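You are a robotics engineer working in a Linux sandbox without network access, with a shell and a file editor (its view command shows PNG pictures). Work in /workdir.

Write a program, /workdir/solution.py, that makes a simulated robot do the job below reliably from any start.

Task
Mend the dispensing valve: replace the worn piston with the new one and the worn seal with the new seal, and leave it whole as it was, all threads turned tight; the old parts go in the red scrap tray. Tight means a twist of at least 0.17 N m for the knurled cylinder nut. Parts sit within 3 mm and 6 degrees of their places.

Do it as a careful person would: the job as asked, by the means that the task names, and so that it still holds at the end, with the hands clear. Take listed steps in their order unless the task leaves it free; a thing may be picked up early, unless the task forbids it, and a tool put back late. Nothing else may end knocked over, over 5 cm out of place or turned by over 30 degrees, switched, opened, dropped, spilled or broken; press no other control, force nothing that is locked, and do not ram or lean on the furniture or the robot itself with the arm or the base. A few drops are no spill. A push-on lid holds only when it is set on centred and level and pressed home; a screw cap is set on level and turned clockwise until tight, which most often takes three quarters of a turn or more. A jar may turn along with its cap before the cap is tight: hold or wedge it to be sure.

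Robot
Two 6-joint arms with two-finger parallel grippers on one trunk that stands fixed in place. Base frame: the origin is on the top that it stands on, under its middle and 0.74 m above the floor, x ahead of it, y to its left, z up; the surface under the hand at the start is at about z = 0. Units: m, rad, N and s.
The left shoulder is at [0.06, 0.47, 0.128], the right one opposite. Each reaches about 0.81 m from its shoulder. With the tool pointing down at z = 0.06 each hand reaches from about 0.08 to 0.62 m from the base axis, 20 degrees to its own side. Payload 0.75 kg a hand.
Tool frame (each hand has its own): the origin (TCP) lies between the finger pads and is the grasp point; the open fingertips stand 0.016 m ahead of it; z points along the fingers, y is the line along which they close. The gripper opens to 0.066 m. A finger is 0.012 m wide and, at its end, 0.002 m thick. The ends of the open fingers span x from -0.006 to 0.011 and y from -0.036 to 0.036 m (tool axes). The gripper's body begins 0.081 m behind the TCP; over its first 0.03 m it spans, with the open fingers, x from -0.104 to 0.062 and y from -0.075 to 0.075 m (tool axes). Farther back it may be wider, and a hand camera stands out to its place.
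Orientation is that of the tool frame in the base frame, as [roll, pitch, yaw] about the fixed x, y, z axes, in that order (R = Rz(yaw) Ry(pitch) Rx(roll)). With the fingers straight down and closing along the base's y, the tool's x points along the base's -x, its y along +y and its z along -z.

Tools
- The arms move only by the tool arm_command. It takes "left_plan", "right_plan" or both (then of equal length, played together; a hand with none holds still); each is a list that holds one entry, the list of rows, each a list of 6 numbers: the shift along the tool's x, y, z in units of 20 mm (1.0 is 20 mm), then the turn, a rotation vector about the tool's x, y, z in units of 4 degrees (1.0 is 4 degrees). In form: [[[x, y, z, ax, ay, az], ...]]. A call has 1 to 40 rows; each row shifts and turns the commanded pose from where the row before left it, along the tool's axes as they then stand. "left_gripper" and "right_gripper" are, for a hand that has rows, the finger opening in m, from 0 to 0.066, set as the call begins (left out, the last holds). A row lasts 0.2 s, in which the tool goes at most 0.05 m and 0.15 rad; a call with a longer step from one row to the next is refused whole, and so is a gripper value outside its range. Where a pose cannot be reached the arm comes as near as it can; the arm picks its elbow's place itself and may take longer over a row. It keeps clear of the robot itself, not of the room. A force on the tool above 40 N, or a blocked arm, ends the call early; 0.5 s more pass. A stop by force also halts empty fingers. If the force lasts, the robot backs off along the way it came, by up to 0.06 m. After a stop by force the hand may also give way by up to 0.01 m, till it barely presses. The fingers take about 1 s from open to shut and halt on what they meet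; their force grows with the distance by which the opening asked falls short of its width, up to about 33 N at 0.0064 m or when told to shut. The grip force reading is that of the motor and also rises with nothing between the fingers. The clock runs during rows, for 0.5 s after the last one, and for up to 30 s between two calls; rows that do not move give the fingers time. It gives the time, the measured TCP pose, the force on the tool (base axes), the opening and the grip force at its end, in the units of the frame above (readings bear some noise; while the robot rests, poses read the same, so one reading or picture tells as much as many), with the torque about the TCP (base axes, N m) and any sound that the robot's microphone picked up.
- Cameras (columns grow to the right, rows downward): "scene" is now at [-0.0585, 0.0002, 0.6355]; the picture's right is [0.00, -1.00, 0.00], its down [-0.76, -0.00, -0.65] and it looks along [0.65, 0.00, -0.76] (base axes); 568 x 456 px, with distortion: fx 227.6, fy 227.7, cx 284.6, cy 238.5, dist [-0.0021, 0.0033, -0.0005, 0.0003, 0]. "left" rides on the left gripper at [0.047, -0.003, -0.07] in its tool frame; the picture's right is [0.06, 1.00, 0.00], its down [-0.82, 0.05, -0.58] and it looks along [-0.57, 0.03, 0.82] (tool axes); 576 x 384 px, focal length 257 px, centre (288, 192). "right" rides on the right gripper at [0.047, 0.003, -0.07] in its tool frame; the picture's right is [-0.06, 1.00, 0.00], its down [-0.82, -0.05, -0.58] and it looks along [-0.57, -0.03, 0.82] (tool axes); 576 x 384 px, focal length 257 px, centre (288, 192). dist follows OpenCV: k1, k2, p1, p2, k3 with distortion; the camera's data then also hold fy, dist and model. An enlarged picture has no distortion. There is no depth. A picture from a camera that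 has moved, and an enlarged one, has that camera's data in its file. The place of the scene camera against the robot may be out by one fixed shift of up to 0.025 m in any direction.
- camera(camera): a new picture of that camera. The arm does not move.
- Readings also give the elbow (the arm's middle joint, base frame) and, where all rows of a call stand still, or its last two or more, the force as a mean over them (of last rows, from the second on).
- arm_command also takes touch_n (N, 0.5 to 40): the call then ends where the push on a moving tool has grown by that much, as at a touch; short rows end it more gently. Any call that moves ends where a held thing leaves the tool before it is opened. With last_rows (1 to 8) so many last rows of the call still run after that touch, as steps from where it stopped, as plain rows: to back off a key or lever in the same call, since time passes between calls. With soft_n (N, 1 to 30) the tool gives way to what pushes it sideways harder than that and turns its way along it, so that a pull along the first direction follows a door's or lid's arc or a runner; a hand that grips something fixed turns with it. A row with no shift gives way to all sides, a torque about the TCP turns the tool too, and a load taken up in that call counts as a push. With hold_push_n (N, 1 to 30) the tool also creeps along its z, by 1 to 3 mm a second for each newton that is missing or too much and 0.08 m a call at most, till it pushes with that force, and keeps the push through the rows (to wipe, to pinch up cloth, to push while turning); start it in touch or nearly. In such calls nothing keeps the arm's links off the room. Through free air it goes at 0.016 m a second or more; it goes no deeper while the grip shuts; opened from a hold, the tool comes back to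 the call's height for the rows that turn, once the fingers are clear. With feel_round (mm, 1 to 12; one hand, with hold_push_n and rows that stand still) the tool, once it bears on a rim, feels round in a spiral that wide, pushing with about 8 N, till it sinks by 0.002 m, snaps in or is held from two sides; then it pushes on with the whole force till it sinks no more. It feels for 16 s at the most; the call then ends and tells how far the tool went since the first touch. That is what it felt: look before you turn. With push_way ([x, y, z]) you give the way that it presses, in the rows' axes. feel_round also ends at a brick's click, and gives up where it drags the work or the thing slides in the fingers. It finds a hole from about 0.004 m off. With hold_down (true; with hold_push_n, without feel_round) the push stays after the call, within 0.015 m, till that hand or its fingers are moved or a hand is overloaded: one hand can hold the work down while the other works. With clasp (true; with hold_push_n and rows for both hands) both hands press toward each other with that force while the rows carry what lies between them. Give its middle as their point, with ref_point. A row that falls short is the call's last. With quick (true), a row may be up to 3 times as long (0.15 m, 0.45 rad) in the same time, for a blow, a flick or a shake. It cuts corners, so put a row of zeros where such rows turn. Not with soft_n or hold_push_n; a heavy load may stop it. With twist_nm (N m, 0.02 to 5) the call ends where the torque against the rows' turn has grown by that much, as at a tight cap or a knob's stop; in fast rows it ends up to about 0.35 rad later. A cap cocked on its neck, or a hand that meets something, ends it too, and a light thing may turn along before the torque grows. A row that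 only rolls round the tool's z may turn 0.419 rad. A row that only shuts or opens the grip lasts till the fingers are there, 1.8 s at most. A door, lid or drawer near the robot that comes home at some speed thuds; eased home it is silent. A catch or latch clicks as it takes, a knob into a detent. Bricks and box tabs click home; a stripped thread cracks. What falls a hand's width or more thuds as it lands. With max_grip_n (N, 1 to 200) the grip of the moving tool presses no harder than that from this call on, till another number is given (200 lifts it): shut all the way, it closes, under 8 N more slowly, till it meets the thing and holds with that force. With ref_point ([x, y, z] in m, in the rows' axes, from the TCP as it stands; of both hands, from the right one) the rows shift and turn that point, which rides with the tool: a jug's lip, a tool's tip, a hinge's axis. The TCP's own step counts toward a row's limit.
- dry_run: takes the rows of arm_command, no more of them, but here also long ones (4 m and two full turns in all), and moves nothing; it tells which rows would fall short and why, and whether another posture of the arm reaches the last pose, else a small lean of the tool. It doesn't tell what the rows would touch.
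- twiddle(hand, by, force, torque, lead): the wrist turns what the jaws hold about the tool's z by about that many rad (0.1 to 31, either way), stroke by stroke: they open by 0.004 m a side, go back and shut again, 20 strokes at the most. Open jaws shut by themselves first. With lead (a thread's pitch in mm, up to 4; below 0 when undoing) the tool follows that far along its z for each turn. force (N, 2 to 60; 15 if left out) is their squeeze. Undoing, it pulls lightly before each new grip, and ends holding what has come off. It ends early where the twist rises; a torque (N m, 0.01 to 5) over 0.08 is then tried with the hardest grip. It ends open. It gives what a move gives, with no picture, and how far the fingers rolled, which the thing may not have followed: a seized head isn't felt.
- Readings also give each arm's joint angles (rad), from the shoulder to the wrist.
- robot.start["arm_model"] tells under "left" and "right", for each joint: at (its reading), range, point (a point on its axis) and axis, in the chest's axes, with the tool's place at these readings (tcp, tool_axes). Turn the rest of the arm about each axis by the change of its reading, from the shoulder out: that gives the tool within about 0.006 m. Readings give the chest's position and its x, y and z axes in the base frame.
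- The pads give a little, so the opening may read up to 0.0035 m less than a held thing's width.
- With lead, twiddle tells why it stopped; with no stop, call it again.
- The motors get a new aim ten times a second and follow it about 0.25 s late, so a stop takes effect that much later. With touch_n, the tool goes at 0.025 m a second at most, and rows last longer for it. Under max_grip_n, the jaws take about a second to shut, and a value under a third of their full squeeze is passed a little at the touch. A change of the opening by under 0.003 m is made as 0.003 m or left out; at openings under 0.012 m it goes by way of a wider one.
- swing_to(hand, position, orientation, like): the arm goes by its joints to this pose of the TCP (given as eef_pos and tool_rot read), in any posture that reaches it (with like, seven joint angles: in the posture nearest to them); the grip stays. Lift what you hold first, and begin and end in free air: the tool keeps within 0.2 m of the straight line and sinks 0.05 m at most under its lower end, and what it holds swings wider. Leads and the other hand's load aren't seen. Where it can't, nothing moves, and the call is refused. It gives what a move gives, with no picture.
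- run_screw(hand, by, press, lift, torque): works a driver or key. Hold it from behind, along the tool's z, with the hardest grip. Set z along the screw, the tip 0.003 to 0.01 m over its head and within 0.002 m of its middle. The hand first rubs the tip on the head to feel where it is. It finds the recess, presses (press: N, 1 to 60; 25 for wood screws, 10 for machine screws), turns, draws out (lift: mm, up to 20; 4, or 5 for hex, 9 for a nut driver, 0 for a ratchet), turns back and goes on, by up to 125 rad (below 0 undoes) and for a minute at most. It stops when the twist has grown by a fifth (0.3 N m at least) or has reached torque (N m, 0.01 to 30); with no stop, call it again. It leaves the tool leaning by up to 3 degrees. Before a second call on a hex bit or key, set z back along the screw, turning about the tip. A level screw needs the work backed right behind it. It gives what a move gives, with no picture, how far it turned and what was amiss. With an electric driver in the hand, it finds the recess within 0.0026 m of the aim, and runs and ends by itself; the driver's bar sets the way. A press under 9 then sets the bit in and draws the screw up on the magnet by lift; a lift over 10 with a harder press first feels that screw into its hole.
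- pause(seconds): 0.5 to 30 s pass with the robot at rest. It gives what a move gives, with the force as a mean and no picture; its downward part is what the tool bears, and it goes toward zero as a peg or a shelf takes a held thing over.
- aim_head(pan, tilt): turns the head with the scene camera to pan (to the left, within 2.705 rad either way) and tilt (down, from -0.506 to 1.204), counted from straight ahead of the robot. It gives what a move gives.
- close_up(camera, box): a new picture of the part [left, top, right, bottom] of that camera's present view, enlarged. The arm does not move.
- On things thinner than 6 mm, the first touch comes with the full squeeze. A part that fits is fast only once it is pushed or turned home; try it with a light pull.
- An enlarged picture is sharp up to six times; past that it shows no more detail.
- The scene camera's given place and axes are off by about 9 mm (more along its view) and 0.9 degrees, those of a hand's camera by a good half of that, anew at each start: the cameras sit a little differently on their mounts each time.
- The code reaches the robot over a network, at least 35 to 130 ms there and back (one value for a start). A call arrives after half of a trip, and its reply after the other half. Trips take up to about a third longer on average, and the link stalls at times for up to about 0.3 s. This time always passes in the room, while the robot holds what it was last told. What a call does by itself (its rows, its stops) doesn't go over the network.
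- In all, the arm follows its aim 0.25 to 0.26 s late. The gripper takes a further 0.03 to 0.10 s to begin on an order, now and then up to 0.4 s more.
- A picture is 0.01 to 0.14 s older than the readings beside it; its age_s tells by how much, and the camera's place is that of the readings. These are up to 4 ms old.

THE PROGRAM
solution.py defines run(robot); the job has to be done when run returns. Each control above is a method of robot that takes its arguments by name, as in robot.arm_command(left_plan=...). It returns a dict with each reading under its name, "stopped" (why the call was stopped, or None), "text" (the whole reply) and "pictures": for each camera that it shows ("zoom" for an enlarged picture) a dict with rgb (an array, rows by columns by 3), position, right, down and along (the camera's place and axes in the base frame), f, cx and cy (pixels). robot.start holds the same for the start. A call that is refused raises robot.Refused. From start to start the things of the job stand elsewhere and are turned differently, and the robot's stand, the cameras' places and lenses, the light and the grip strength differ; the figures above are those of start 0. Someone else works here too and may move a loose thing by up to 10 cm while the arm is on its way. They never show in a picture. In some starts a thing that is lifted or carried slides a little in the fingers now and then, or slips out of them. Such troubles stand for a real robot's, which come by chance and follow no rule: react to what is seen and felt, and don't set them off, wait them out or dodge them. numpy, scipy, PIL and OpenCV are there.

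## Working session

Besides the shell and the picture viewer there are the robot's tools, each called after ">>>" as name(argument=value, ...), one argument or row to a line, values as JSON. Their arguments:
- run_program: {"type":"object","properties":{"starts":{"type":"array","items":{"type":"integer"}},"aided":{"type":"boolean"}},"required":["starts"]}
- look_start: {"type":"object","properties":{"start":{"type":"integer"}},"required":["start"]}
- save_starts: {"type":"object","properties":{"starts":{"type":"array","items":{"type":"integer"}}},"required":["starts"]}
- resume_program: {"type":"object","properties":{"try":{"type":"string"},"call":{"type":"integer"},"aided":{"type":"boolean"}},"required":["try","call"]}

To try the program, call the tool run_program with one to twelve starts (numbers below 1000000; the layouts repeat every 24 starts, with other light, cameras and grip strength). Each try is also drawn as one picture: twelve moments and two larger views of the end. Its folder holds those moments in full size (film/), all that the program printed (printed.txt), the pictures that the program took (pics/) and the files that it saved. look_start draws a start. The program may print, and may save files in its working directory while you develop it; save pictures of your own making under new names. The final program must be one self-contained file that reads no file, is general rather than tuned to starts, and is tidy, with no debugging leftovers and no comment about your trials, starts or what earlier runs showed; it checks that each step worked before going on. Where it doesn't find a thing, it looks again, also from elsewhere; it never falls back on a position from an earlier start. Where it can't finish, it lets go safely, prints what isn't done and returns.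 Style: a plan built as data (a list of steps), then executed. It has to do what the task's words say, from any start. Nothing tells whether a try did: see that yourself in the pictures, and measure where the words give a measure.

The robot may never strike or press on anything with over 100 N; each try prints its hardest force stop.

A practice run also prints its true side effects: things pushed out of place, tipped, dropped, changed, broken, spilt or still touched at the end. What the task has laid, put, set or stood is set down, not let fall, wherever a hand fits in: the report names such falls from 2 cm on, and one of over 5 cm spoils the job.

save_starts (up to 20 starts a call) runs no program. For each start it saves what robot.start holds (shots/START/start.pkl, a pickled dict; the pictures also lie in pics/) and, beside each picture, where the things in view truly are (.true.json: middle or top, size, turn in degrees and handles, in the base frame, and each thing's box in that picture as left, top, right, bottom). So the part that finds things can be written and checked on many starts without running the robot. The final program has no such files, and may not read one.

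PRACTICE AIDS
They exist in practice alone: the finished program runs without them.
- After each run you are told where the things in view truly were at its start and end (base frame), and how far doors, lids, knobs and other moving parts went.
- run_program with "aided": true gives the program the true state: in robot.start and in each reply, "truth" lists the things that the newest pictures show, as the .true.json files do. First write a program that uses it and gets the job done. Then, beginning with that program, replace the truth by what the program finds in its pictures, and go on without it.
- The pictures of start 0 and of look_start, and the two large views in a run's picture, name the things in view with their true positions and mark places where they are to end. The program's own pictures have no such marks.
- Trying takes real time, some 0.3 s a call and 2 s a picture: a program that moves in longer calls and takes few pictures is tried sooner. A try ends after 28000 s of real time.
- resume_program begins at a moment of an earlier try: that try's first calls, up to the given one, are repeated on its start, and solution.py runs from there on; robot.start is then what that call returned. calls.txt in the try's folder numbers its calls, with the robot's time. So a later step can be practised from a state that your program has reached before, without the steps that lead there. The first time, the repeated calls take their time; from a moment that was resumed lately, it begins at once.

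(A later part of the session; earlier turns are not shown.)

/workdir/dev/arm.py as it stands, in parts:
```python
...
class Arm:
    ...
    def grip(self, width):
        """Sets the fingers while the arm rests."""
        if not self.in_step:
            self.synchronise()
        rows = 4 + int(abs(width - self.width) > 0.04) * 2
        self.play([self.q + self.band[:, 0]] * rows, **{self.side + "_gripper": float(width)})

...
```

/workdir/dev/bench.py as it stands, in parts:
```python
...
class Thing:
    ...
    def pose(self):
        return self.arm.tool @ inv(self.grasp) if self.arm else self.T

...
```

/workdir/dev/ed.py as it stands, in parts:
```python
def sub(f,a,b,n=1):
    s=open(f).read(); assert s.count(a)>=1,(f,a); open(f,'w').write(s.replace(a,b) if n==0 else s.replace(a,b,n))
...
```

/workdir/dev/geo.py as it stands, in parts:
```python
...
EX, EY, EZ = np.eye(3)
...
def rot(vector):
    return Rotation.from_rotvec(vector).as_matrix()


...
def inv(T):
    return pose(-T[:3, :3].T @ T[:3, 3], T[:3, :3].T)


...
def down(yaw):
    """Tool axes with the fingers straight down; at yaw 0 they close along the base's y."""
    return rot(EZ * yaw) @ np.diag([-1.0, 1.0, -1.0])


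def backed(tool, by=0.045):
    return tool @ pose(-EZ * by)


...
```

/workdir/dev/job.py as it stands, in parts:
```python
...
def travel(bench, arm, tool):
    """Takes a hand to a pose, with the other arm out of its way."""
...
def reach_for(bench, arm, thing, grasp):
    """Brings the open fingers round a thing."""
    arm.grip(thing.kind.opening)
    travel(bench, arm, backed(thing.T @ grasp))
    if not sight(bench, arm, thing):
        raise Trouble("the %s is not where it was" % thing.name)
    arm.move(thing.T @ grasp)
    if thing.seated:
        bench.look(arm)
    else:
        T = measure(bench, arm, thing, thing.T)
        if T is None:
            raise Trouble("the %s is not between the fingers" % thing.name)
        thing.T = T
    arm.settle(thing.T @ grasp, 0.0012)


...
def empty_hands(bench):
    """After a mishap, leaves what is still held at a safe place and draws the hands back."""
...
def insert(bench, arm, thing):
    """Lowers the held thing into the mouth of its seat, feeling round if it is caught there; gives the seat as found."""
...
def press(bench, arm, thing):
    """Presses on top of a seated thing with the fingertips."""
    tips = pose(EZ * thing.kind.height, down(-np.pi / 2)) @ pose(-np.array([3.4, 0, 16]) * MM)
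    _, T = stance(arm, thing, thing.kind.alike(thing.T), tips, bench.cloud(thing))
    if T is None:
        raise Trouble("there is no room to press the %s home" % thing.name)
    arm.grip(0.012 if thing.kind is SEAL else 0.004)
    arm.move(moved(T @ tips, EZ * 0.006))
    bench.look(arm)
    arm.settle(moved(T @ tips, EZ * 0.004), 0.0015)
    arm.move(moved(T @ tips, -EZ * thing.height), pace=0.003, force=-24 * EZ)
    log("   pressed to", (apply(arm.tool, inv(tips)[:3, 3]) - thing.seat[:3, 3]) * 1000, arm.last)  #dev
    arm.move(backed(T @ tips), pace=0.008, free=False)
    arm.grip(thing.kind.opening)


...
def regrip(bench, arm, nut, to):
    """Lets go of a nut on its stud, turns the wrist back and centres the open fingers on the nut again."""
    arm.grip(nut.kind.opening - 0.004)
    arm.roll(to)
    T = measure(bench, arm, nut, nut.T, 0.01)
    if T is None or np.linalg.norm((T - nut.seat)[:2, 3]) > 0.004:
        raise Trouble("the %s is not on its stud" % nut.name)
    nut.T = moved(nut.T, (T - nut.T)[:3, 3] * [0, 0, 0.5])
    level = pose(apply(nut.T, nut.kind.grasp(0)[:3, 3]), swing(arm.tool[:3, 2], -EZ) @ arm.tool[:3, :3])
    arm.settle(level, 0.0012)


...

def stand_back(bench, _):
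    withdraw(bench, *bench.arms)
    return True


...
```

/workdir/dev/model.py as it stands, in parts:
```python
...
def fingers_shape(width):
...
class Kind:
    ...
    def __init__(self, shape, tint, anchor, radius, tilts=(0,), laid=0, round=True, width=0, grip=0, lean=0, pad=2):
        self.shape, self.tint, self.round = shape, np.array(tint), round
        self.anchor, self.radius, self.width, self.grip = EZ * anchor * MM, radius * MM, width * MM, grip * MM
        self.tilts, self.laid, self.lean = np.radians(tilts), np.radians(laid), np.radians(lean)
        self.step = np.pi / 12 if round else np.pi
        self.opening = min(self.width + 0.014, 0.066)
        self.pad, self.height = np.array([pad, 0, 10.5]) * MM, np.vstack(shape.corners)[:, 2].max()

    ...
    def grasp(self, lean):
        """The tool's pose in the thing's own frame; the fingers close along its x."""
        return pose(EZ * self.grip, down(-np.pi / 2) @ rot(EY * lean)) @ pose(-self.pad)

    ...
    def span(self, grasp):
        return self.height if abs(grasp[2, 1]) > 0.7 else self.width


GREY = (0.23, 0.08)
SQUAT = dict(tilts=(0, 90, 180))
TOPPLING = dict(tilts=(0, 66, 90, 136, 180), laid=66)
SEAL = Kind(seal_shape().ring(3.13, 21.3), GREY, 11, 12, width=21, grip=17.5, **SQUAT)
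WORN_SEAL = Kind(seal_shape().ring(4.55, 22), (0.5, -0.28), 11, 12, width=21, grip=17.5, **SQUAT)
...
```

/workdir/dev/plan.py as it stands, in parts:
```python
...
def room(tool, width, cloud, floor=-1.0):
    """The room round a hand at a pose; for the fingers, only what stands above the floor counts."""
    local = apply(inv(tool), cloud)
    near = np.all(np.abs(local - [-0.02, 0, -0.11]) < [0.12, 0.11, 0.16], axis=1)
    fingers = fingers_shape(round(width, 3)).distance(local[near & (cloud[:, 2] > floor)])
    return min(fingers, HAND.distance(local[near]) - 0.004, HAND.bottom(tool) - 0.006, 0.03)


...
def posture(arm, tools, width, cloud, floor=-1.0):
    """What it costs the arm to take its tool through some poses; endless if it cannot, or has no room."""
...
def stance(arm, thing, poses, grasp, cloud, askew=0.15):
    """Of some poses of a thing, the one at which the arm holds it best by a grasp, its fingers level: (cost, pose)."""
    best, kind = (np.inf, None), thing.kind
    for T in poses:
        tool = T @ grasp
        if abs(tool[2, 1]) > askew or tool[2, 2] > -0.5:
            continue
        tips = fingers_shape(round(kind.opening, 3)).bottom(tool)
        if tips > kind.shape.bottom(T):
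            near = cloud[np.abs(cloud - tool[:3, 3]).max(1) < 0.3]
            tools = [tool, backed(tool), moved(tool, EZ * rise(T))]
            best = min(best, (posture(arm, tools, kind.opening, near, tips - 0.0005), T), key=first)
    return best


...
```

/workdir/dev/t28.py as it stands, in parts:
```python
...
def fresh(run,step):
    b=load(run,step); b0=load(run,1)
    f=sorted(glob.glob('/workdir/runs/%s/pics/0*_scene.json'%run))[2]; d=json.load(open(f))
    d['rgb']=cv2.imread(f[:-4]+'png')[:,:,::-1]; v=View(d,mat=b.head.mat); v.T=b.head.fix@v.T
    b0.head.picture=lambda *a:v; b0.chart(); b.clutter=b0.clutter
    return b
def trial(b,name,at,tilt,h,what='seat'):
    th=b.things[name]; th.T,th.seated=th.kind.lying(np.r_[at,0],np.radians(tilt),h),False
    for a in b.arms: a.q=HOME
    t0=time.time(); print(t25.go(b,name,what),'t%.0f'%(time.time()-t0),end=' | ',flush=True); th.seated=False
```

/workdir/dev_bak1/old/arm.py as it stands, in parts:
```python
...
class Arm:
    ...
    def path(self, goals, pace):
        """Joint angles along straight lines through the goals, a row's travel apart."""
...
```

```bash
cd /workdir/dev; cat find.py dbg.py t28.py ck.py build.py; cat /tmp/q.py; cat lg.sh sm.sh
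```

```text
from model import *
# ---------------------------------------------------------------- finding things in pictures

class Chart:
    """A square of a level plane as a view shows it, seen from straight above.

    Known things hide parts of it, but what lies under the height of the floor is only a background.
    """

    def __init__(self, view, known, middle, reach, cell, floor=-1.0):
        self.view, self.middle, self.cell, self.half = view, np.asarray(middle, float), cell, int(reach / cell)
        steps = np.arange(-self.half, self.half + 1) * cell
        self.points = self.middle + np.stack(np.meshgrid(steps, steps, [0], indexing="ij"), -1)[:, :, 0]
        pixels = view.project(self.points)
        self.rgb, self.seen = view.colours(pixels), view.inside(pixels, 1)
        self.tints = tints(self.rgb) - view.mat
        self.mat = self.seen & (np.linalg.norm(self.tints, axis=-1) < 0.13)
        self.red = (self.tints[..., 0] > 0.6) & (self.tints @ [0.4, 1] > 0.27)
        known = [thing for thing in known if thing[0] is not TRAY.shape]
        self.hidden = ~self.seen | self.shadow(known, 0.002, floor + 0.008)
        self.other = np.float32(~self.mat & ~self.red & ~self.hidden & ~self.shadow(known, 0.002))

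    def shadow(self, things, grow=0.0, above=-1.0):
        """The cells in front of or behind those solids of the things that rise above some height."""
        mask, eye = np.zeros(self.seen.shape, np.uint8), self.view.T[:3, 3]
        for shape, T in things:
            for corners in shape.corners:
                ways = apply(T, corners) - eye
                if ways[:, 2].max() + eye[2] < above:
                    continue
                cast = eye + ways * (self.middle[2] - eye[2]) / np.minimum(ways[:, 2:], -0.005)
                cells = np.clip((cast - self.middle)[:, 1::-1] / self.cell + self.half, -3e4, 3e4)
                cv2.fillConvexPoly(mask, cv2.convexHull(np.int32(np.rint(cells * 16))), 1, cv2.LINE_8, 4)
        return self.widen(mask, grow)

    def widen(self, mask, by):
        size = 2 * int(round(by / self.cell)) + 1
        return cv2.dilate(np.uint8(mask), cv2.getStructuringElement(cv2.MORPH_ELLIPSE, (size, size))) > 0

    def evidence(self, kind):
        """For each cell: 1 for the kind's colour, -1 for another, between for the mat's, which bright metal mirrors."""
        along, across = np.moveaxis(self.tints @ np.c_[kind.tint, kind.tint[::-1] * [1, -1]] / (kind.tint @ kind.tint), -1, 0)
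        likeness = np.clip(5 * np.min([along - 0.4, 2.2 - along, 0.2 + 0.5 * along - np.abs(across)], axis=0), -1, 1)
        likeness[self.mat] = np.maximum(likeness[self.mat], -0.4)
        likeness[self.red] = 1 if kind is TRAY else -1
        o_ring = (self.tints[..., 0] < -0.12) & (self.tints[..., 1] < 0)
        return np.float32(np.where(self.hidden | o_ring, 0, likeness))

    def scores(self, evidence, inside, kind):
        """How well an outline, laid on each cell in turn, holds the evidence and has bare mat round it."""
        rim = self.widen(inside, 0.9 * kind.radius) & ~self.widen(inside, 0.25 * kind.radius)
        far = np.abs(np.argwhere(rim) - self.half).max(initial=1)
        part = (slice(self.half - far, self.half + far + 1),) * 2
        total = cv2.filter2D(evidence, -1, np.float32(inside[part]), borderType=cv2.BORDER_CONSTANT)
        total -= cv2.filter2D(self.other, -1, np.float32(rim[part]), borderType=cv2.BORDER_CONSTANT)
        return total * self.cell ** 2 / (np.pi * kind.radius ** 2)


def candidates(view, kind, known, middle, reach, floor=0.0):
    """Places within the reach where a patch of the kind's size and colour shows, the likeliest first."""
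    chart = Chart(view, known, [middle[0], middle[1], floor + min(kind.anchor[2], 0.025)], reach, kind.radius / 6, floor)
    disc = np.linalg.norm(chart.points - chart.middle, axis=-1) < 1.1 * kind.radius
    scores = chart.scores(chart.evidence(kind), disc, kind)
    peaks = (scores > 0.12) & (scores == cv2.dilate(scores, np.ones((17, 17))))
    return chart.points[peaks][np.argsort(-scores[peaks])]


def on_ray(view, kind, floor, point, tilt, heading):
    """The pose at rest on a floor in which the kind's anchor is seen in the direction of a point."""
    height = apply(kind.lying(EZ * floor, tilt, heading), kind.anchor)[2]
    return kind.lying(np.r_[view.at_height(view.project(point), height)[:2], floor], tilt, heading)


def guesses(view, kind, known, point, floor=0.0):
    """The poses near a point whose outlines suit the colours best, with their scores, the likeliest first."""
    extent = np.linalg.norm(np.vstack(kind.shape.corners) - kind.anchor, axis=1).max()
    chart = Chart(view, known, point, 1.8 * extent + 1.5 * kind.radius, kind.radius / 14, floor)
    evidence, found, kept = chart.evidence(kind), [], []
    near = np.linalg.norm(chart.points - chart.middle, axis=-1) < 1.2 * kind.radius
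    for tilt in kind.tilts:
        for heading in kind.headings(tilt, np.radians(10 if kind.round else 6)):
            inside = chart.shadow([(kind.shape, on_ray(view, kind, floor, point, tilt, heading))])
            scores = np.where(near, chart.scores(evidence, inside, kind), -9)
            found.append((scores.max(), chart.points.reshape(-1, 3)[scores.argmax()], tilt, heading))
    apart = 0.3 if kind.round else 0.1
    for score, at, tilt, heading in sorted(found, key=lambda guess: -guess[0]):
        if score > 0 and len(kept) < 12 and all(tilt != t or np.cos(heading - h) < np.cos(apart) for _, _, t, h in kept):
            kept.append((score, at, tilt, heading))
    return [(score, on_ray(view, kind, floor, *rest)) for score, *rest in kept]


def refine(view, kind, T, screens, spread, reaches=(2.5, 1.5, 1, 0.6, 0.4), search=0):
    """The pose next to T at which the kind's edges fit the picture, and how well they do."""
    def place(step):
        return nudged(T @ pose(kind.anchor), step) @ pose(-kind.anchor)

    match = fit([(view, kind.shape, place, screens)], spread, np.array(reaches) * MM, search)
    return place(match.numbers), match


def colour_score(view, kind, T, known):
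    """The mean evidence within the kind's outline at a pose, and the share of that outline that can be judged."""
    chart = Chart(view, known, apply(T, kind.anchor), 4 * kind.radius, kind.radius / 14, kind.shape.bottom(T))
    evidence = chart.evidence(kind)[chart.shadow([(kind.shape, T)])]
    return evidence.sum() / max(np.count_nonzero(evidence), 1), np.count_nonzero(evidence) / max(len(evidence), 1)


def identify(view, kind, known, point, floor, rise, expected=None):
    """The pose of a thing of this kind that lies near a point and how sure that is; rise is the doubt in its height."""
    def rated(guess, search, weight):
        T, match = refine(view, kind, guess, known, [0.004, 0.004, rise, 0.01, 0.01, 0.1], search=search)
        colour, judged = colour_score(view, kind, T, known)
        log('     guess tilt %.0f weight %.2f share %.2f n %d colour %.2f judged %.2f' % (np.degrees(angle(T[:3, 2], EZ)), weight, match.share, match.count, colour, judged), apply(T, kind.anchor) * 1000)  #dev
        return weight * match.share * np.clip(2 * colour + 0.6, 0, 1) * min(1, judged / 0.4), T, weight

    found, likely = (0.0, None, 0), guesses(view, kind, known, point, floor)
    tried = [(guess, 0.006, min(np.sqrt(score / likely[0][0]) + 0.2, 1)) for score, guess in likely]
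    for guess, search, weight in [(expected, 0, 1.3), (expected, 0.006, 1.1)] * (expected is not None) + tried:
        if weight > max(0.7, found[0] + 0.1):
            found = max(found, rated(guess, search, weight), key=first)
    for turn in (0.1, -0.1) if 0.25 < found[0] < 0.85 * found[2] and abs(found[1][2, 2]) < 0.9 else ():
        turned = nudged(found[1] @ pose(kind.anchor), np.r_[0, 0, 0, EZ * turn]) @ pose(-kind.anchor)
        found = max(found, rated(turned, 0, found[2]), key=first)
    return found[:2]


def clutter(chart):
    """Points on whatever else stands on the mat: as tall as the patch that it hides allows, and leaning back if tall."""
    eye, stuff = chart.view.T[:3, 3], cv2.morphologyEx(chart.other, cv2.MORPH_OPEN, np.ones((3, 3)))
    stuff = cv2.morphologyEx(stuff, cv2.MORPH_CLOSE, np.ones((3, 3))) > 0
    ranges, points = np.arange(0.2, 1.3, chart.cell), [np.zeros((0, 3))]
    for bearing in np.arange(-1.0, 0.75, 0.012):
        line = eye * [1, 1, 0] + np.outer(ranges, [np.cos(bearing), np.sin(bearing), 0])
        cells = np.clip(np.rint((line - chart.middle)[:, :2] / chart.cell).astype(int) + chart.half, 0, 2 * chart.half)
        for near, far in np.flatnonzero(np.diff(np.r_[0, stuff[tuple(cells.T)], 0])).reshape(-1, 2):
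            along = ranges[near:far][:30]
            heights = np.minimum(eye[2] * (1 - along / ranges[far - 1]), 0.035 + 2 * (along - along[0]))
            points.append(line[near:far][:30] + np.outer(heights, EZ))
            points.append(line[near] + np.outer(np.arange(0, heights[0], 0.01), EZ))
    return np.vstack(points)
import pickle, time, io, base64, zlib, traceback
np.set_printoptions(precision=2,suppress=True,linewidth=220)
_log=[]
class Recorder:
    def __init__(self, robot, start=None, first=0):
        self._r=robot; self.Refused=robot.Refused; self.start=start or robot.start; self.calls=[]; self.first=first
        self.calls.append(('start',{},self._plain(self.start),0))
    def _plain(self,r,pics=True):
        d={k:v for k,v in r.items() if k!='pictures'}
        d['pictures']={k:{a:p[a] for a in p.keys()} for k,p in r.get('pictures',{}).items()} if pics else {}
        return d
    def __getattr__(self,name):
        def call(**kw):
            t=time.time(); r=getattr(self._r,name)(**kw)
            self.calls.append((name,kw,self._plain(r,False),time.time()-t)); return r
        return call
    def number(self): return self.first+len(self.calls)-1
    def save(self): pickle.dump(self.calls,open('calls.pkl','wb'))
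def log(*a):
    with open('log.txt','a') as f: print(*a,file=f,end='' if False else '\n')
def draw(view, things, others=(), scale=1, spacing=4):
    im=cv2.resize(view.rgb[:,:,::-1],None,fx=scale,fy=scale,interpolation=cv2.INTER_CUBIC)
    for i,(shape,T) in enumerate(things):
        p,w=view.outline(shape,T,[t for j,t in enumerate(things) if j!=i]+list(others),spacing)
        for u in view.project(apply(T,p)):
            u=(u+0.5)*scale-0.5
            cv2.circle(im,(int(round(u[0]*16)),int(round(u[1]*16))),10,(0,0,255) if i%2==0 else (255,0,255),-1,cv2.LINE_AA,4)
    return im
def _name(s):
    for k,v in globals().items():
        if v is s: return k
        if isinstance(v,Kind) and v.shape is s: return k+'.shape'
    return 'fingers_shape(%.4f)'%(2*abs(s.corners[0][0][1]))
def keep(tag,view,things=(),others=(),**extra):
    _log.append(dict(tag=tag,rgb=cv2.imencode('.png',view.rgb)[1],mat=view.mat,f=view.f,centre=view.centre,T=view.T,poses=[T for _,T in things],others=[(_name(s),T) for s,T in others],**extra)); log('      [d%03d]'%len(_log))
    cv2.imwrite('d%03d_%s.jpg'%(len(_log),tag),draw(view,things,others),[cv2.IMWRITE_JPEG_QUALITY,92])
def dump(): pickle.dump(_log,open('views.pkl','wb'))
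class _P(pickle.Pickler):
    def persistent_id(self,o):
        if isinstance(o,Recorder): return 'robot'
        if isinstance(o,Shape):
            for k,v in globals().items():
                if v is o: return 'g:'+k
        if isinstance(o,(type,Kind)) or callable(o):
            for k,v in globals().items():
                if v is o and (isinstance(o,Kind) or getattr(o,'__module__','').startswith('<run') or getattr(o,'__module__','')=='__main__'): return 'g:'+k
        return None
def checkpoint(robot,name,obj):
    b=io.BytesIO(); h=obj[1].head; w=h.whole
    if w is not None: h.whole=dict(w,rgb=np.asarray(w['rgb'])*0)
    _P(b).dump(obj); h.whole=w
    pickle.dump((robot.calls[0][2],robot.number(),b.getvalue()),open('ck_%s_%d.pkl'%(name,robot.number()),'wb'))
def restore(robot,text):
    start,first,blob=pickle.loads(zlib.decompress(base64.b64decode(text)))
    robot=Recorder(robot,start,first)
    class U(pickle.Unpickler):
        def persistent_load(self,k): return robot if k=='robot' else globals()[k[2:]]
    return robot,U(io.BytesIO(blob)).load()

STOP=99
TROUBLES=99
class Halt(Exception): pass
def _troubled(self):
    self.troubles=self.__dict__.get('troubles',0)+1
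    if self.troubles>=TROUBLES: raise Halt('too many troubles')
Recorder.troubled=_troubled
def run(robot):
    if STATE:
        robot,(k0,bench)=restore(robot,STATE[min(STATE,key=lambda t:abs(t-robot.start.get('clock',0)))])
        k0=k0+2*(k0>2) if isinstance(k0,int) else [w for w,_,_ in PLAN].index(k0)
        for a in bench.arms: a.__dict__.setdefault('in_step',True)
        for t in bench.things.values(): t.__dict__.setdefault('last_seen',None)
    else: robot=Recorder(robot); k0,bench=0,Bench(robot)
    try:
        for k,(words,action,name) in enumerate(PLAN):
            if k0<=k<STOP:
                log('==',k,words,'call',robot.number(),'t %.0f'%bench.left.last['clock'])
                if not carry_out(bench,action,name):
                    print('NOT DONE',words); log('NOT DONE'); carry_out(bench,stand_back,None); break
                if k+1<len(PLAN): checkpoint(robot,'s%02d'%(k+1),(PLAN[k+1][0],bench))
    except Exception:
        e=traceback.format_exc(); log('HALT' if 'Halt: too' in e else e); print(e.strip().split('\n')[-1][-100:])
    finally: dump(); robot.save()
from ck import *
import t25,time,json
for k in ('direct','relay','stance','route','parking_places','tray_places','seat_places','Trouble'): setattr(t25,k,globals()[k])
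def fresh(run,step):
    b=load(run,step); b0=load(run,1)
    f=sorted(glob.glob('/workdir/runs/%s/pics/0*_scene.json'%run))[2]; d=json.load(open(f))
    d['rgb']=cv2.imread(f[:-4]+'png')[:,:,::-1]; v=View(d,mat=b.head.mat); v.T=b.head.fix@v.T
    b0.head.picture=lambda *a:v; b0.chart(); b.clutter=b0.clutter
    return b
def trial(b,name,at,tilt,h,what='seat'):
    th=b.things[name]; th.T,th.seated=th.kind.lying(np.r_[at,0],np.radians(tilt),h),False
    for a in b.arms: a.q=HOME
    t0=time.time(); print(t25.go(b,name,what),'t%.0f'%(time.time()-t0),end=' | ',flush=True); th.seated=False
"""load a checkpoint offline: from ck import *; b=load('../runs/X/ck_...pkl')"""
import re,sys,types,pickle,io,glob
src=[re.sub(r'(?m)^from (geo|vis|kin|rec|arm|model|see|find|job|bench|plan) import \*\n','',open('/workdir/dev/'+f).read()) for f in 'geo.py see.py model.py find.py kin.py arm.py bench.py plan.py job.py'.split()]
exec(compile('\n'.join(src),'all','exec'),globals())
log=lambda *a:0; keep=lambda *a,**k:0
np.set_printoptions(precision=2,suppress=True,linewidth=200)
class Rb: pass
def load(run,step):
    start,first,blob=pickle.load(open(glob.glob('/workdir/runs/%s/ck_s%02d_*.pkl'%(run,step))[0],'rb')); r=Rb(); r.start=start
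    class U(pickle.Unpickler):
        def persistent_load(self,k): return r if k=='robot' else globals()[k[2:]]
    return U(io.BytesIO(blob)).load()[1]
def why(arm,tools,width,cloud,floor):
    sh=apply(arm.base,arm.chain.points[1]); q=arm.angles(tools[0])
    return 'slant %.2f stretch %.3f room %s q %s fore %s'%(angle(tools[0][:3,2],-EZ),max(np.linalg.norm(apply(t,-EZ*WRIST)-sh) for t in tools),[round(1000*room(t,width,cloud,floor),1) for t in tools],q,None if q is None else (round(forearm_room(arm,q,cloud),3),[bool(handy(arm.angles(t,q))) for t in tools]))
def top(b,name='/workdir/pics/a.png',but=None):
    c=apply(inv(b.left.base),b.cloud(but)); c=c[np.argsort(c[:,2])]; im=np.full((800,1000,3),255,np.uint8)
    for p in apply(inv(b.left.base),b.bare): cv2.circle(im,(int(500-p[1]*1000),int(700-p[0]*1000)),1,(0,200,0),-1)
    for p in c: cv2.circle(im,(int(500-p[1]*1000),int(700-p[0]*1000)),2,(int(255*max(0,1-p[2]/.25)),0,int(255*min(1,max(p[2],0)/.25))),-1)
    cv2.imwrite(name,im)
import sys,re,base64,zlib,pickle
args=sys.argv[1:]; state='None'
states={}
while '--state' in args:
    i=args.index('--state'); f=args[i+1]; start,first,blob=pickle.load(open(f,'rb')); del args[i:i+2]
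    for p in start['pictures'].values(): p['rgb']=p['rgb']*0
    line=[l for l in open(f.rsplit('/',1)[0]+'/calls.txt') if l.split()[0]==str(first)][0]
    states[float(line.split()[1])]=base64.b64encode(zlib.compress(pickle.dumps((start,first,blob)))).decode()
    state=repr(states); print(f,line.strip())
files='geo.py see.py model.py find.py kin.py arm.py bench.py plan.py job.py'.split()+args
out=[re.sub(r'(?m)^from (geo|vis|kin|rec|arm|model|see|find|job|bench|plan) import \*\n','',open('/workdir/dev/'+f).read()) for f in files]
if 'dbg.py' not in args: out=[re.sub(r'(?m)^.*#dev\n','',t) for t in out]
text='\n\n'.join(out)+('\nSTATE=%s\n'%state if 'dbg.py' in args else '')
compile(text,'solution.py','exec')
open('/workdir/solution.py','w').write(text)
import sys; sys.path.insert(0,'/workdir/dev')
from t28 import *
b=fresh('031_start48',14); top(b); name='right nut'; th=b.things[name]
for tilt in (90,180): trial(b,name,(-.12,0),tilt,1)
th.T=NUT.lying(np.array([.208,.013,0]),np.pi/2,np.pi/3); c=b.cloud(th); print()
for g in NUT.end_grasps():
  for T in NUT.alike(th.T):
    tool=T@g; tips=fingers_shape(.035).bottom(tool)
    if tool[2,2]<-.6: print('%.1f'%(tips*1000),why(b.left,[tool,backed(tool),moved(tool,EZ*.035)],NUT.opening,c,tips-.0005).replace('np.float64',''))
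#!/bin/bash
# lg.sh run [from-step-regex] : condensed log
awk -v s="${2:-^==}" '$0~s{on=1} on' /workdir/runs/$1/log.txt | grep -v "guess tilt" | awk '/^      \[d/{printf " %s",$1;next}{printf "\n%s",$0}END{print ""}' | sed -e 's/  */ /g' -e "s/'left_//g" -e "s/, 'sound': None, 'stopped': None//" | cut -c1-${W:-190}
#!/bin/bash
# sm.sh RUN... : one-glance summary of runs
for r in "$@"; do echo "## $r: $(grep '^==' /workdir/runs/$r/log.txt | tail -1)"; awk '/^==/{s=$2} /TROUBLE|!!|NOT DONE|Error|gone:/{print "  s" s ":" $0}' /workdir/runs/$r/log.txt | sed -e 's/  */ /g' | cut -c1-${W:-130} | head -${N:-14}; done
```

```bash
cd /workdir/dev; cat t25.py t24.py t27.py; nproc; free -g | head -2; python3 /tmp/q.py
```

```text
"""offline planner test: new piston at all headings. usage: t25.py STARTS"""
import pickle,json,time,sys,builtins
builtins.log=lambda *a:0; builtins.keep=lambda *a,**k:0
from plan import *
np.set_printoptions(precision=0,suppress=True,linewidth=200)
class R: pass
def setup(s):
    r=R(); r.start=pickle.load(open(f'../shots/{s}/start.pkl','rb')); b=Bench(r); T={}
    for c in ('scene','left','right'):
        for t in json.load(open(f'../shots/{s}/pics/000_{c}.true.json'))['things']: T[t['name']]=t
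    V=pose(np.array(T['blue air cylinder']['centre'])*[1,1,0])
    for a in b.arms: a.valve=V; a.calibrated=True; a.q=HOME
    b.head.fix=inv(V); b.things['tray'].T=pose([0,.265,0]); b.things['holder'].T=pose([.1,-.135,0])
    pic=r.start['pictures']['scene']; b.head.picture=lambda *a:View(pic,inv(V)@View(pic).T,b.head.mat)
    for n in ('new seal','new piston'):
        t=T[n]; k=b.things[n].kind; tilt=np.radians({135:136}.get(t['tilt'],t['tilt']))
        at=(np.array(t['centre'])-V[:3,3])*[1,1,0]; head=0
        if tilt:
            view=b.head.picture(); view.T=view.T
            p=candidates(view,k,[],at,0.04)[0]
            G=[g for _,g in guesses(view,k,[],p) if abs(angle(g[:3,2],EZ)-tilt)<0.05]
            head=np.arctan2(G[0][1,2],G[0][0,2]) if G else 0
        b.things[n].T=k.lying(at,tilt,head); b.things[n].info=(at,tilt,head)
    b.chart(); return b
def go(b,name,what):
    th=b.things[name]; out=''
    for k in range(5):
        places={'park':parking_places,'tray':tray_places,'seat':seat_places}[what](b,th)
        w=direct(b,th,places,what=='seat' or th.seated); final=w is not None
        if final: arm,G=b.left,w
        else:
            w=relay(b,th) or relay(b,th,True)
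            if w is None: return out+'NOPLAN'
            arm,G,places=w
        T=th.T; cost,P=stance(arm,th,places,G,b.cloud(th))
        if P is None: return out+'NOPLACE'
        try:
            arm.width=th.kind.opening; arm.q=route(b,arm,arm.angles(backed(T@G)))[-1]; arm.width=th.kind.width
            arm.q=arm.angles(moved(T@G,EZ*rise(T))); th.arm,th.grasp,th.seated=arm,G,False
            route(b,arm,arm.angles(moved(P@G,EZ*rise(P))))
            th.arm=None; th.T=P; arm.q=arm.angles(backed(P@G)); arm.width=th.kind.opening; route(b,arm,HOME)
        except Trouble as e: out+='NOWAY'
        th.arm=None; arm.q=arm.angles(backed(P@G)) if arm is b.left else HOME
        out+='%s%.0f%s'%(arm.side[0],np.degrees(angle(G[:3,2],-EZ)),'' if final else '>%.0f '%np.degrees(angle(P[:3,2],EZ)))
        tl=angle(P[:3,2],EZ); rest=max(t for t in th.kind.tilts if t<tl+.05)
        if tl-rest>.05: P=th.kind.lying(apply(P,th.kind.anchor)*[1,1,0],rest,np.arctan2(P[1,2],P[0,2]))
        th.T=P; th.seated=final and what=='seat'
        if final: return out
    return out+'LOOP'
def prefix(b):
    return [go(b,n,'park') for n in ('left nut','right nut','cylinder','spring')]+[go(b,n,'tray') for n in ('worn piston','worn seal')]+[go(b,'new seal','seat')]
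if __name__=='__main__':
  for s in map(int,sys.argv[1:]):
    b=setup(s); p=prefix(b); th=b.things['new piston']; at,tilt,head=th.info
    print('start',s,'head %.1f'%head,p[-1],end=': '); t0=time.time()
    for h in head+np.arange(6)*np.pi/3:
        th.T,th.seated=th.kind.lying(at,tilt,h),False
        for a in b.arms: a.q=HOME
        print(go(b,'new piston','seat'),end=' | ')
    print('t %.0f'%(time.time()-t0))
"""regression of identify on saved seek views: python3 t24.py kindword runs..."""
import builtins,re,sys,time
builtins.log=lambda *a:0; builtins.keep=lambda *a,**k:0
from dims import *
from bench import *
KN={'new piston':PISTON,'new seal':SEAL,'worn piston':WORN_PISTON,'worn seal':WORN_SEAL,'left nut':NUT,'right nut':NUT,'spring':SPRING,'cylinder':CYLINDER,'tray':TRAY,'holder':HOLDER}
def cases(word,runs):
    for run in runs:
        A=load(run); L=open(f'../runs/{run}/log.txt').read().split('\n'); seen=[]
        for a,b in zip(L,L[1:]):
            m=re.match(r'\s+seek (.*?) \[(.*?)\] sure (\S+)',a)
            if m and word in m[1]:
                n=int(b.strip()[2:5]); p=np.array(m[2].split(),float)/1000; v=A[n-1]
                key=np.r_[p,v.T[:3,3]]
                if any(np.abs(key-k).max()<0.012 for k in seen): continue
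                seen.append(key); yield run,n,v,KN[m[1]],p,float(m[3])
if __name__=='__main__':
  t0=time.time(); lo=[]
  for run,n,v,k,p,old in cases(sys.argv[1],sys.argv[2:]):
    head=v.T[2,3]>0.55; known=[(STAND,np.eye(4))]
    if not head: known.append((fingers_shape(0.047 if k is PISTON and v.T[2,3]<0.16 else 0.066),v.T@inv(MOUNTS['left'])))
    sure,T=identify(v,k,known,p,0.0,0.0003 if head else 0.003)
    if max(sure,old)>0.3 or n==15: print(run[:3],run[9:],n,'head' if head else 'hand','%.2f -> %.2f'%(old,sure),'tilt %.0f'%np.degrees(angle(T[:3,2],EZ)) if sure else '',np.round(apply(T,k.anchor)*1000) if sure else '')
    else: lo.append(round(float(sure),2))
  print('others',len(lo),sorted(lo)[-6:],'t %.0f'%(time.time()-t0))
"""offline planner test: random positions. usage: t27.py START SEED N"""
from t25 import *
s,seed,N=map(int,sys.argv[1:]); b=setup(s); 
for n in ('new seal','new piston'): b.things[n].T=None
b.things['new seal'].T=SEAL.lying(np.array([-.1,-.1,0])); p=prefix(b)
rng=np.random.default_rng(seed); th=b.things['new piston']; B=b.left.base
for i in range(N):
    while True:
        at=np.r_[rng.uniform([0.03,-.24],[.49,.22]),0]; p=apply(B,at)
        if np.linalg.norm(at)>0.125 and cKDTree(b.cloud(th)[:,:2]).query(p[:2])[0]>0.045: break
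    tilt=rng.choice([0,0,136,136,90,66]); h=rng.uniform(0,6.28)
    th.T,th.seated=th.kind.lying(p,np.radians(tilt),h),False
    for a in b.arms: a.q=HOME
    t0=time.time(); r=go(b,'new piston','seat')
    print(at[:2]*1000,tilt,'%.1f'%h,r,'t%.0f'%(time.time()-t0),flush=True)
2
               total        used        free      shared  buff/cache   available
Mem:               3           0           3           0           0           3
l105>90 l60>30 l0 t23 | NOPLAN t0 | 
0.9 slant 0.79 stretch 0.462 room [(2.6), (9.5), (6.3)] q [ 1.  1.  2. -1.  0.  1.] fore ((0.033), [False, False, False])
1.8 slant 0.52 stretch 0.509 room [(2.6), (20.2), (7.3)] q [ 1.  1.  1. -0.  1.  0.] fore ((0.07), [True, True, True])
3.4 slant 0.26 stretch 0.561 room [(-7.3), (8.4), (2.8)] q [ 1.  1.  1. -0.  1.  0.] fore ((0.094), [True, True, True])
5.4 slant 0.00 stretch 0.617 room [(-16.5), (-13.4), (-16.0)] q None fore None
5.1 slant 0.26 stretch 0.678 room [(-23.5), (-18.5), (-18.8)] q None fore None
5.2 slant 0.52 stretch 0.734 room [(-48.8), (-49.0), (-37.6)] q None fore None
5.7 slant 0.79 stretch 0.781 room [(-30.6), (-24.2), (-40.3)] q None fore None
5.7 slant 0.79 stretch 0.462 room [(-3.9), (8.3), (3.0)] q [ 1.  1.  2. -1.  0. -2.] fore ((0.033), [False, False, False])
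5.2 slant 0.52 stretch 0.509 room [(-0.9), (20.1), (1.3)] q [ 1.  1.  1. -0.  1. -3.] fore ((0.07), [True, True, True])
5.1 slant 0.26 stretch 0.561 room [(-3.0), (12.1), (1.8)] q [ 1.  1.  1. -0.  1. -3.] fore ((0.094), [True, True, True])
5.4 slant 0.00 stretch 0.617 room [(-15.9), (-4.4), (-5.6)] q None fore None
3.4 slant 0.26 stretch 0.678 room [(-23.5), (-18.5), (-19.3)] q None fore None
1.8 slant 0.52 stretch 0.734 room [(-48.8), (-49.0), (-37.6)] q None fore None
0.9 slant 0.79 stretch 0.781 room [(-30.6), (-24.2), (-40.3)] q None fore None
```

```bash
cd /workdir/dev; cat ed.py; cat > /tmp/e.py <<'E'
import sys; sys.path.insert(0,'/workdir/dev')
from ed import *
sub('model.py','''        self.opening = min(self.width + 0.014, 0.066)
''','')
sub('model.py','''        return pose(EZ * self.grip, down(-np.pi / 2) @ rot(EY * lean)) @ pose(-self.pad)''',
'''        grip = self.grip if abs(lean) < 2.2 else min(self.grip, self.height - 0.009)
        return pose(EZ * grip, down(-np.pi / 2) @ rot(EY * lean)) @ pose(-self.pad)''')
sub('model.py','''        return self.height if abs(grasp[2, 1]) > 0.7 else self.width
''','''        return self.height if abs(grasp[2, 1]) > 0.7 else self.width


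def clear_of(span):
    """The opening at which the fingers pass a thing."""
    return min(span + 0.014, 0.066)
''')
sub('plan.py','''    best, kind = (np.inf, None), thing.kind
    for T in poses:''','''    best, kind, width = (np.inf, None), thing.kind, clear_of(thing.kind.span(grasp))
    for T in poses:''')
sub('plan.py','fingers_shape(round(kind.opening, 3))','fingers_shape(round(width, 3))')
sub('plan.py','posture(arm, tools, kind.opening, near','posture(arm, tools, width, near')
sub('job.py','''    arm.grip(thing.kind.opening)
    travel(bench, arm, backed(thing.T @ grasp))''','''    arm.grip(clear_of(thing.kind.span(grasp)))
    travel(bench, arm, backed(thing.T @ grasp))''')
sub('job.py','''    arm.grip(thing.kind.opening)
    thing.arm, thing.T = None, T''','''    arm.grip(clear_of(thing.kind.span(inv(T) @ arm.tool)))
    thing.arm, thing.T = None, T''')
sub('job.py','''    arm.grip(thing.kind.opening)

''','''    arm.grip(clear_of(thing.kind.width))

''')
sub('job.py','arm.grip(nut.kind.opening - 0.004)','arm.grip(nut.kind.width + 0.01)')
E
python3 /tmp/e.py; grep -n "opening" *.py | grep -v "^t[0-9]\|^e[0-9]" | cut -c1-120; sed -i 's/th.kind.opening/clear_of(th.kind.span(G))/g' t25.py
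cat > /tmp/q.py <<'E'
import sys; sys.path.insert(0,'/workdir/dev')
from t28 import *
t25.clear_of=clear_of
b=fresh('031_start48',14); name='right nut'
trial(b,name,(-.12,0),180,1); print()
for h in range(6): trial(b,name,(.208,.013),90,h)
E
python3 /tmp/q.py
```

```text
def sub(f,a,b,n=1):
    s=open(f).read(); assert s.count(a)>=1,(f,a); open(f,'w').write(s.replace(a,b) if n==0 else s.replace(a,b,n))
def cut(f,a,b,new):
    s=open(f).read(); i=s.index(a); j=s.index(b,i); open(f,'w').write(s[:i]+new+s[j:])
arm.py:113:        """Measures how the camera sits on the hand, from the fingers' edges at two openings."""
model.py:122:    """The opening at which the fingers pass a thing."""
l150>105 l60>30 l0 t27 | 
l120>90 l60>30 l0 t18 | NOPLAN t0 | l90>90 l60>30 l0 t26 | l60>30 l0 t7 | NOPLAN t0 | l90>90 l60>30 l0 t18 | 
```

```bash
cd /workdir/dev; cat > /tmp/e.py <<'E'
import sys; sys.path.insert(0,'/workdir/dev')
from ed import *
sub('job.py','force=-24 * EZ','force=-26 * EZ')
sub('job.py','''def stand_back(bench, _):
''','''def stand_back(bench, _):
    empty_hands(bench)
''')
E
python3 /tmp/e.py; timeout 500 python3 t24.py piston 031_start51 031_start53 031_start59 2>&1 | tail -20; python3 build.py dbg.py stop.py; cat stop.py; python3 -m pyflakes ../solution.py 2>/dev/null | head
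```

```text
031 51 5 head 0.47 -> 0.41 tilt 90 [93. 93. 17.]
031 51 9 head 0.33 -> 0.31 tilt 136 [ 368. -307.   16.]
031 51 104 hand 0.88 -> 0.88 tilt 0 [72. 88. 42.]
031 53 5 head 0.68 -> 0.68 tilt 0 [ 181. -157.   41.]
031 53 108 head 0.68 -> 0.56 tilt 136 [ 281. -179.   16.]
031 59 5 head 0.74 -> 0.74 tilt 135 [-124. -100.   16.]
others 6 [0.0, 0.03, 0.05, 0.16, 0.22, 0.27] t 17
TROUBLES=6
```

>>> run_program(
  starts=[73,76,79,82],
)

```text
start 73: the program ran to its end; ended at 1052 s after 601 calls; force stops 1, the hardest at 40 N; side effects: none; picture: runs/032_start73/film.png
truly, at the start (base frame, m): new seal middle [0.459, 0.02, 0.011], turned -155.0 degrees; new piston middle [0.177, -0.088, 0.029], turned 90.0 degrees; blue air cylinder middle [0.3, 0.05, 0.098], turned -90.0 degrees; knurled cylinder nut middle [0.3, 0.079, 0.131], turned -90.0 degrees; knurled cylinder nut middle [0.3, 0.021, 0.131], turned -90.0 degrees; scrap top [0.3, 0.315, 0.004], turned -90.0 degrees; red scrap tray middle [0.3, 0.315, 0.014], turned -90.0 degrees; piston holder middle [0.4, -0.085, 0.019], turned -90.0 degrees; blue valve coil middle [0.251, -0.323, 0.016], turned -90.0 degrees; black valve coil middle [0.343, -0.323, 0.016], turned -90.0 degrees; valve leaflet middle [0.606, 0.123, 0.133], turned -91.0 degrees; black valve coil middle [0.251, -0.385, 0.016], turned -90.0 degrees; knurled coil nut middle [0.435, -0.35, 0.007], turned -90.0 degrees; blue valve coil middle [0.343, -0.385, 0.016], turned -90.0 degrees
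truly, at the end (base frame, m): blue air cylinder middle [0.3, 0.05, 0.098], turned -90.0 degrees; knurled cylinder nut middle [0.3, 0.079, 0.131], turned 25.0 degrees; knurled cylinder nut middle [0.3, 0.021, 0.131], turned 8.0 degrees; worn piston middle [0.288, 0.301, 0.017], turned 30.0 degrees; worn seal middle [0.337, 0.317, 0.015], turned 0.0 degrees; scrap top [0.3, 0.315, 0.004], turned -90.0 degrees; black valve coil middle [0.251, -0.385, 0.016], turned -90.0 degrees; blue valve coil middle [0.343, -0.385, 0.016], turned -90.0 degrees; manifold bar middle [0.272, -0.6, 0.035], turned -90.0 degrees; knurled coil nut middle [0.435, -0.466, 0.007], turned -90.0 degrees; blue valve coil middle [0.251, -0.323, 0.016], turned -90.0 degrees; black valve coil middle [0.343, -0.323, 0.016], turned -90.0 degrees; knurled coil nut middle [0.435, -0.408, 0.007], turned -90.0 degrees; red scrap tray middle [0.3, 0.315, 0.014], turned -90.0 degrees; knurled coil nut middle [0.435, -0.35, 0.007], turned -90.0 degrees; valve island leaflet middle [0.609, -0.6, 0.133], turned -90.0 degrees
Trouble: the left arm was stopped: stopped in row 13 (left hand): the force on the tool passed its limit at 40 N (the readings are from after the stop); the commanded pose is now the measured one.

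start 76: the program ran to its end; ended at 1339 s after 722 calls; force stops 2, the hardest at 51 N; side effects: none; picture: runs/032_start76/film.png
truly, at the start (base frame, m): new seal middle [0.26, -0.095, 0.011], turned -114.0 degrees; new piston middle [0.229, -0.01, 0.029], turned 167.0 degrees; blue air cylinder middle [0.3, 0.05, 0.098], turned -90.0 degrees; knurled cylinder nut middle [0.3, 0.079, 0.131], turned -90.0 degrees; knurled cylinder nut middle [0.3, 0.021, 0.131], turned -90.0 degrees; scrap top [0.3, 0.315, 0.004], turned -90.0 degrees; piston holder middle [0.4, -0.085, 0.019], turned -90.0 degrees; red scrap tray middle [0.3, 0.315, 0.014], turned -90.0 degrees; blue valve coil middle [0.251, -0.323, 0.016], turned -90.0 degrees; black valve coil middle [0.343, -0.323, 0.016], turned -90.0 degrees; valve leaflet middle [0.599, 0.104, 0.133], turned -93.0 degrees; black valve coil middle [0.251, -0.385, 0.016], turned -90.0 degrees; blue valve coil middle [0.343, -0.385, 0.016], turned -90.0 degrees; knurled coil nut middle [0.435, -0.35, 0.007], turned -90.0 degrees
truly, at the end (base frame, m): blue air cylinder middle [0.3, 0.049, 0.098], turned -90.0 degrees; knurled cylinder nut middle [0.162, -0.011, 0.011], turned 30.0 degrees; knurled cylinder nut middle [0.3, 0.021, 0.131], turned 11.0 degrees; worn piston middle [0.3, 0.3, 0.017], turned 47.0 degrees; worn seal middle [0.339, 0.312, 0.015], turned 0.0 degrees; scrap top [0.3, 0.315, 0.004], turned -90.0 degrees; piston holder middle [0.4, -0.085, 0.019], turned -90.0 degrees; black valve coil middle [0.251, -0.385, 0.016], turned -90.0 degrees; blue valve coil middle [0.343, -0.385, 0.016], turned -90.0 degrees; manifold bar middle [0.272, -0.6, 0.035], turned -90.0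 degrees; red scrap tray middle [0.3, 0.315, 0.014], turned -90.0 degrees; blue valve coil middle [0.251, -0.323, 0.016], turned -90.0 degrees; knurled coil nut middle [0.435, -0.466, 0.007], turned -90.0 degrees; black valve coil middle [0.343, -0.323, 0.016], turned -90.0 degrees; knurled coil nut middle [0.435, -0.408, 0.007], turned -90.0 degrees; knurled coil nut middle [0.435, -0.35, 0.007], turned -90.0 degrees
Trouble: the left arm was stopped: stopped in row 13 (left hand): the force on the tool passed its limit at 40 N (the readings are from after the stop); the commanded pose is now the measured one.
Trouble: the left nut is not on its stud.
Trouble: the left nut is not where it was.
Trouble: the right hand does not settle.
Trouble: the right arm was stopped: stopped in row 5 (right hand): the force on the tool passed its limit at 51 N (the readings are from after the stop); the commanded pose is now the measured one.
Trouble: the left nut is not where it was.
<run_path>.Halt: too many troubles

start 79: the program ran to its end; ended at 1061 s after 612 calls; force stops 0; side effects: none; picture: runs/032_start79/film.png
truly, at the start (base frame, m): new seal middle [0.25, -0.181, 0.011], turned -167.0 degrees; new piston middle [0.189, 0.026, 0.029], turned -89.0 degrees; blue air cylinder middle [0.3, 0.05, 0.098], turned -90.0 degrees; knurled cylinder nut middle [0.3, 0.079, 0.131], turned -90.0 degrees; knurled cylinder nut middle [0.3, 0.021, 0.131], turned -90.0 degrees; scrap top [0.3, 0.315, 0.004], turned -90.0 degrees; piston holder middle [0.4, -0.085, 0.019], turned -90.0 degrees; red scrap tray middle [0.3, 0.315, 0.014], turned -90.0 degrees; valve leaflet middle [0.606, 0.126, 0.133], turned -93.0 degrees; blue valve coil middle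 [0.252, -0.323, 0.016], turned -90.0 degrees; black valve coil middle [0.344, -0.323, 0.016], turned -90.0 degrees; black valve coil middle [0.252, -0.385, 0.016], turned -90.0 degrees; blue valve coil middle [0.344, -0.385, 0.016], turned -90.0 degrees; knurled coil nut middle [0.435, -0.35, 0.007], turned -90.0 degrees
truly, at the end (base frame, m): blue air cylinder middle [0.299, 0.05, 0.098], turned -90.0 degrees; knurled cylinder nut middle [0.3, 0.079, 0.131], turned 26.0 degrees; knurled cylinder nut middle [0.3, 0.021, 0.131], turned 9.0 degrees; worn piston middle [0.293, 0.3, 0.017], turned 34.0 degrees; worn seal middle [0.337, 0.313, 0.015], turned 0.0 degrees; scrap top [0.3, 0.315, 0.004], turned -90.0 degrees; black valve coil middle [0.252, -0.385, 0.016], turned -90.0 degrees; blue valve coil middle [0.344, -0.385, 0.016], turned -90.0 degrees; manifold bar middle [0.272, -0.6, 0.035], turned -90.0 degrees; blue valve coil middle [0.252, -0.323, 0.016], turned -90.0 degrees; knurled coil nut middle [0.435, -0.466, 0.007], turned -90.0 degrees; black valve coil middle [0.344, -0.323, 0.016], turned -90.0 degrees; red scrap tray middle [0.3, 0.315, 0.014], turned -90.0 degrees; knurled coil nut middle [0.435, -0.408, 0.007], turned -90.0 degrees; knurled coil nut middle [0.435, -0.35, 0.007], turned -90.0 degrees; valve island leaflet middle [0.609, -0.6, 0.133], turned -90.0 degrees

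start 82: the program ran to its end; ended at 1076 s after 653 calls; force stops 2, the hardest at 40 N; side effects: none; picture: runs/032_start82/film.png
truly, at the start (base frame, m): new seal middle [0.408, 0.033, 0.011], turned 159.0 degrees; new piston middle [0.302, -0.093, 0.029], turned 128.0 degrees; blue air cylinder middle [0.3, 0.05, 0.098], turned -90.0 degrees; knurled cylinder nut middle [0.3, 0.079, 0.131], turned -90.0 degrees; knurled cylinder nut middle [0.3, 0.021, 0.131], turned -90.0 degrees; scrap top [0.3, 0.315, 0.004], turned -90.0 degrees; piston holder middle [0.4, -0.085, 0.019], turned -90.0 degrees; red scrap tray middle [0.3, 0.315, 0.014], turned -90.0 degrees; valve leaflet middle [0.594, 0.06, 0.133], turned -94.0 degrees; blue valve coil middle [0.251, -0.323, 0.016], turned -90.0 degrees; black valve coil middle [0.343, -0.323, 0.016], turned -90.0 degrees; black valve coil middle [0.251, -0.385, 0.016], turned -90.0 degrees; knurled coil nut middle [0.435, -0.35, 0.007], turned -90.0 degrees; blue valve coil middle [0.343, -0.385, 0.016], turned -90.0 degrees
truly, at the end (base frame, m): blue air cylinder middle [0.3, 0.05, 0.098], turned -90.0 degrees; knurled cylinder nut middle [0.3, 0.079, 0.131], turned 24.0 degrees; knurled cylinder nut middle [0.3, 0.021, 0.131], turned 11.0 degrees; worn piston middle [0.301, 0.302, 0.017], turned 47.0 degrees; worn seal middle [0.339, 0.313, 0.015], turned 0.0 degrees; scrap top [0.3, 0.315, 0.004], turned -90.0 degrees; black valve coil middle [0.251, -0.385, 0.016], turned -90.0 degrees; blue valve coil middle [0.343, -0.385, 0.016], turned -90.0 degrees; manifold bar middle [0.272, -0.6, 0.035], turned -90.0 degrees; blue valve coil middle [0.251, -0.323, 0.016], turned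 -90.0 degrees; knurled coil nut middle [0.435, -0.466, 0.007], turned -90.0 degrees; black valve coil middle [0.343, -0.323, 0.016], turned -90.0 degrees; knurled coil nut middle [0.435, -0.408, 0.007], turned -90.0 degrees; red scrap tray middle [0.3, 0.315, 0.014], turned -90.0 degrees; knurled coil nut middle [0.435, -0.35, 0.007], turned -90.0 degrees; valve island leaflet middle [0.609, -0.6, 0.133], turned -90.0 degrees
Trouble: the left arm was stopped: stopped in row 13 (left hand): the force on the tool passed its limit at 40 N (the readings are from after the stop); the commanded pose is now the measured one.
Trouble: the left arm was stopped: stopped in row 13 (left hand): the force on the tool passed its limit at 40 N (the readings are from after the stop); the commanded pose is now the measured one.
Trouble: the new piston is not where it was.
```

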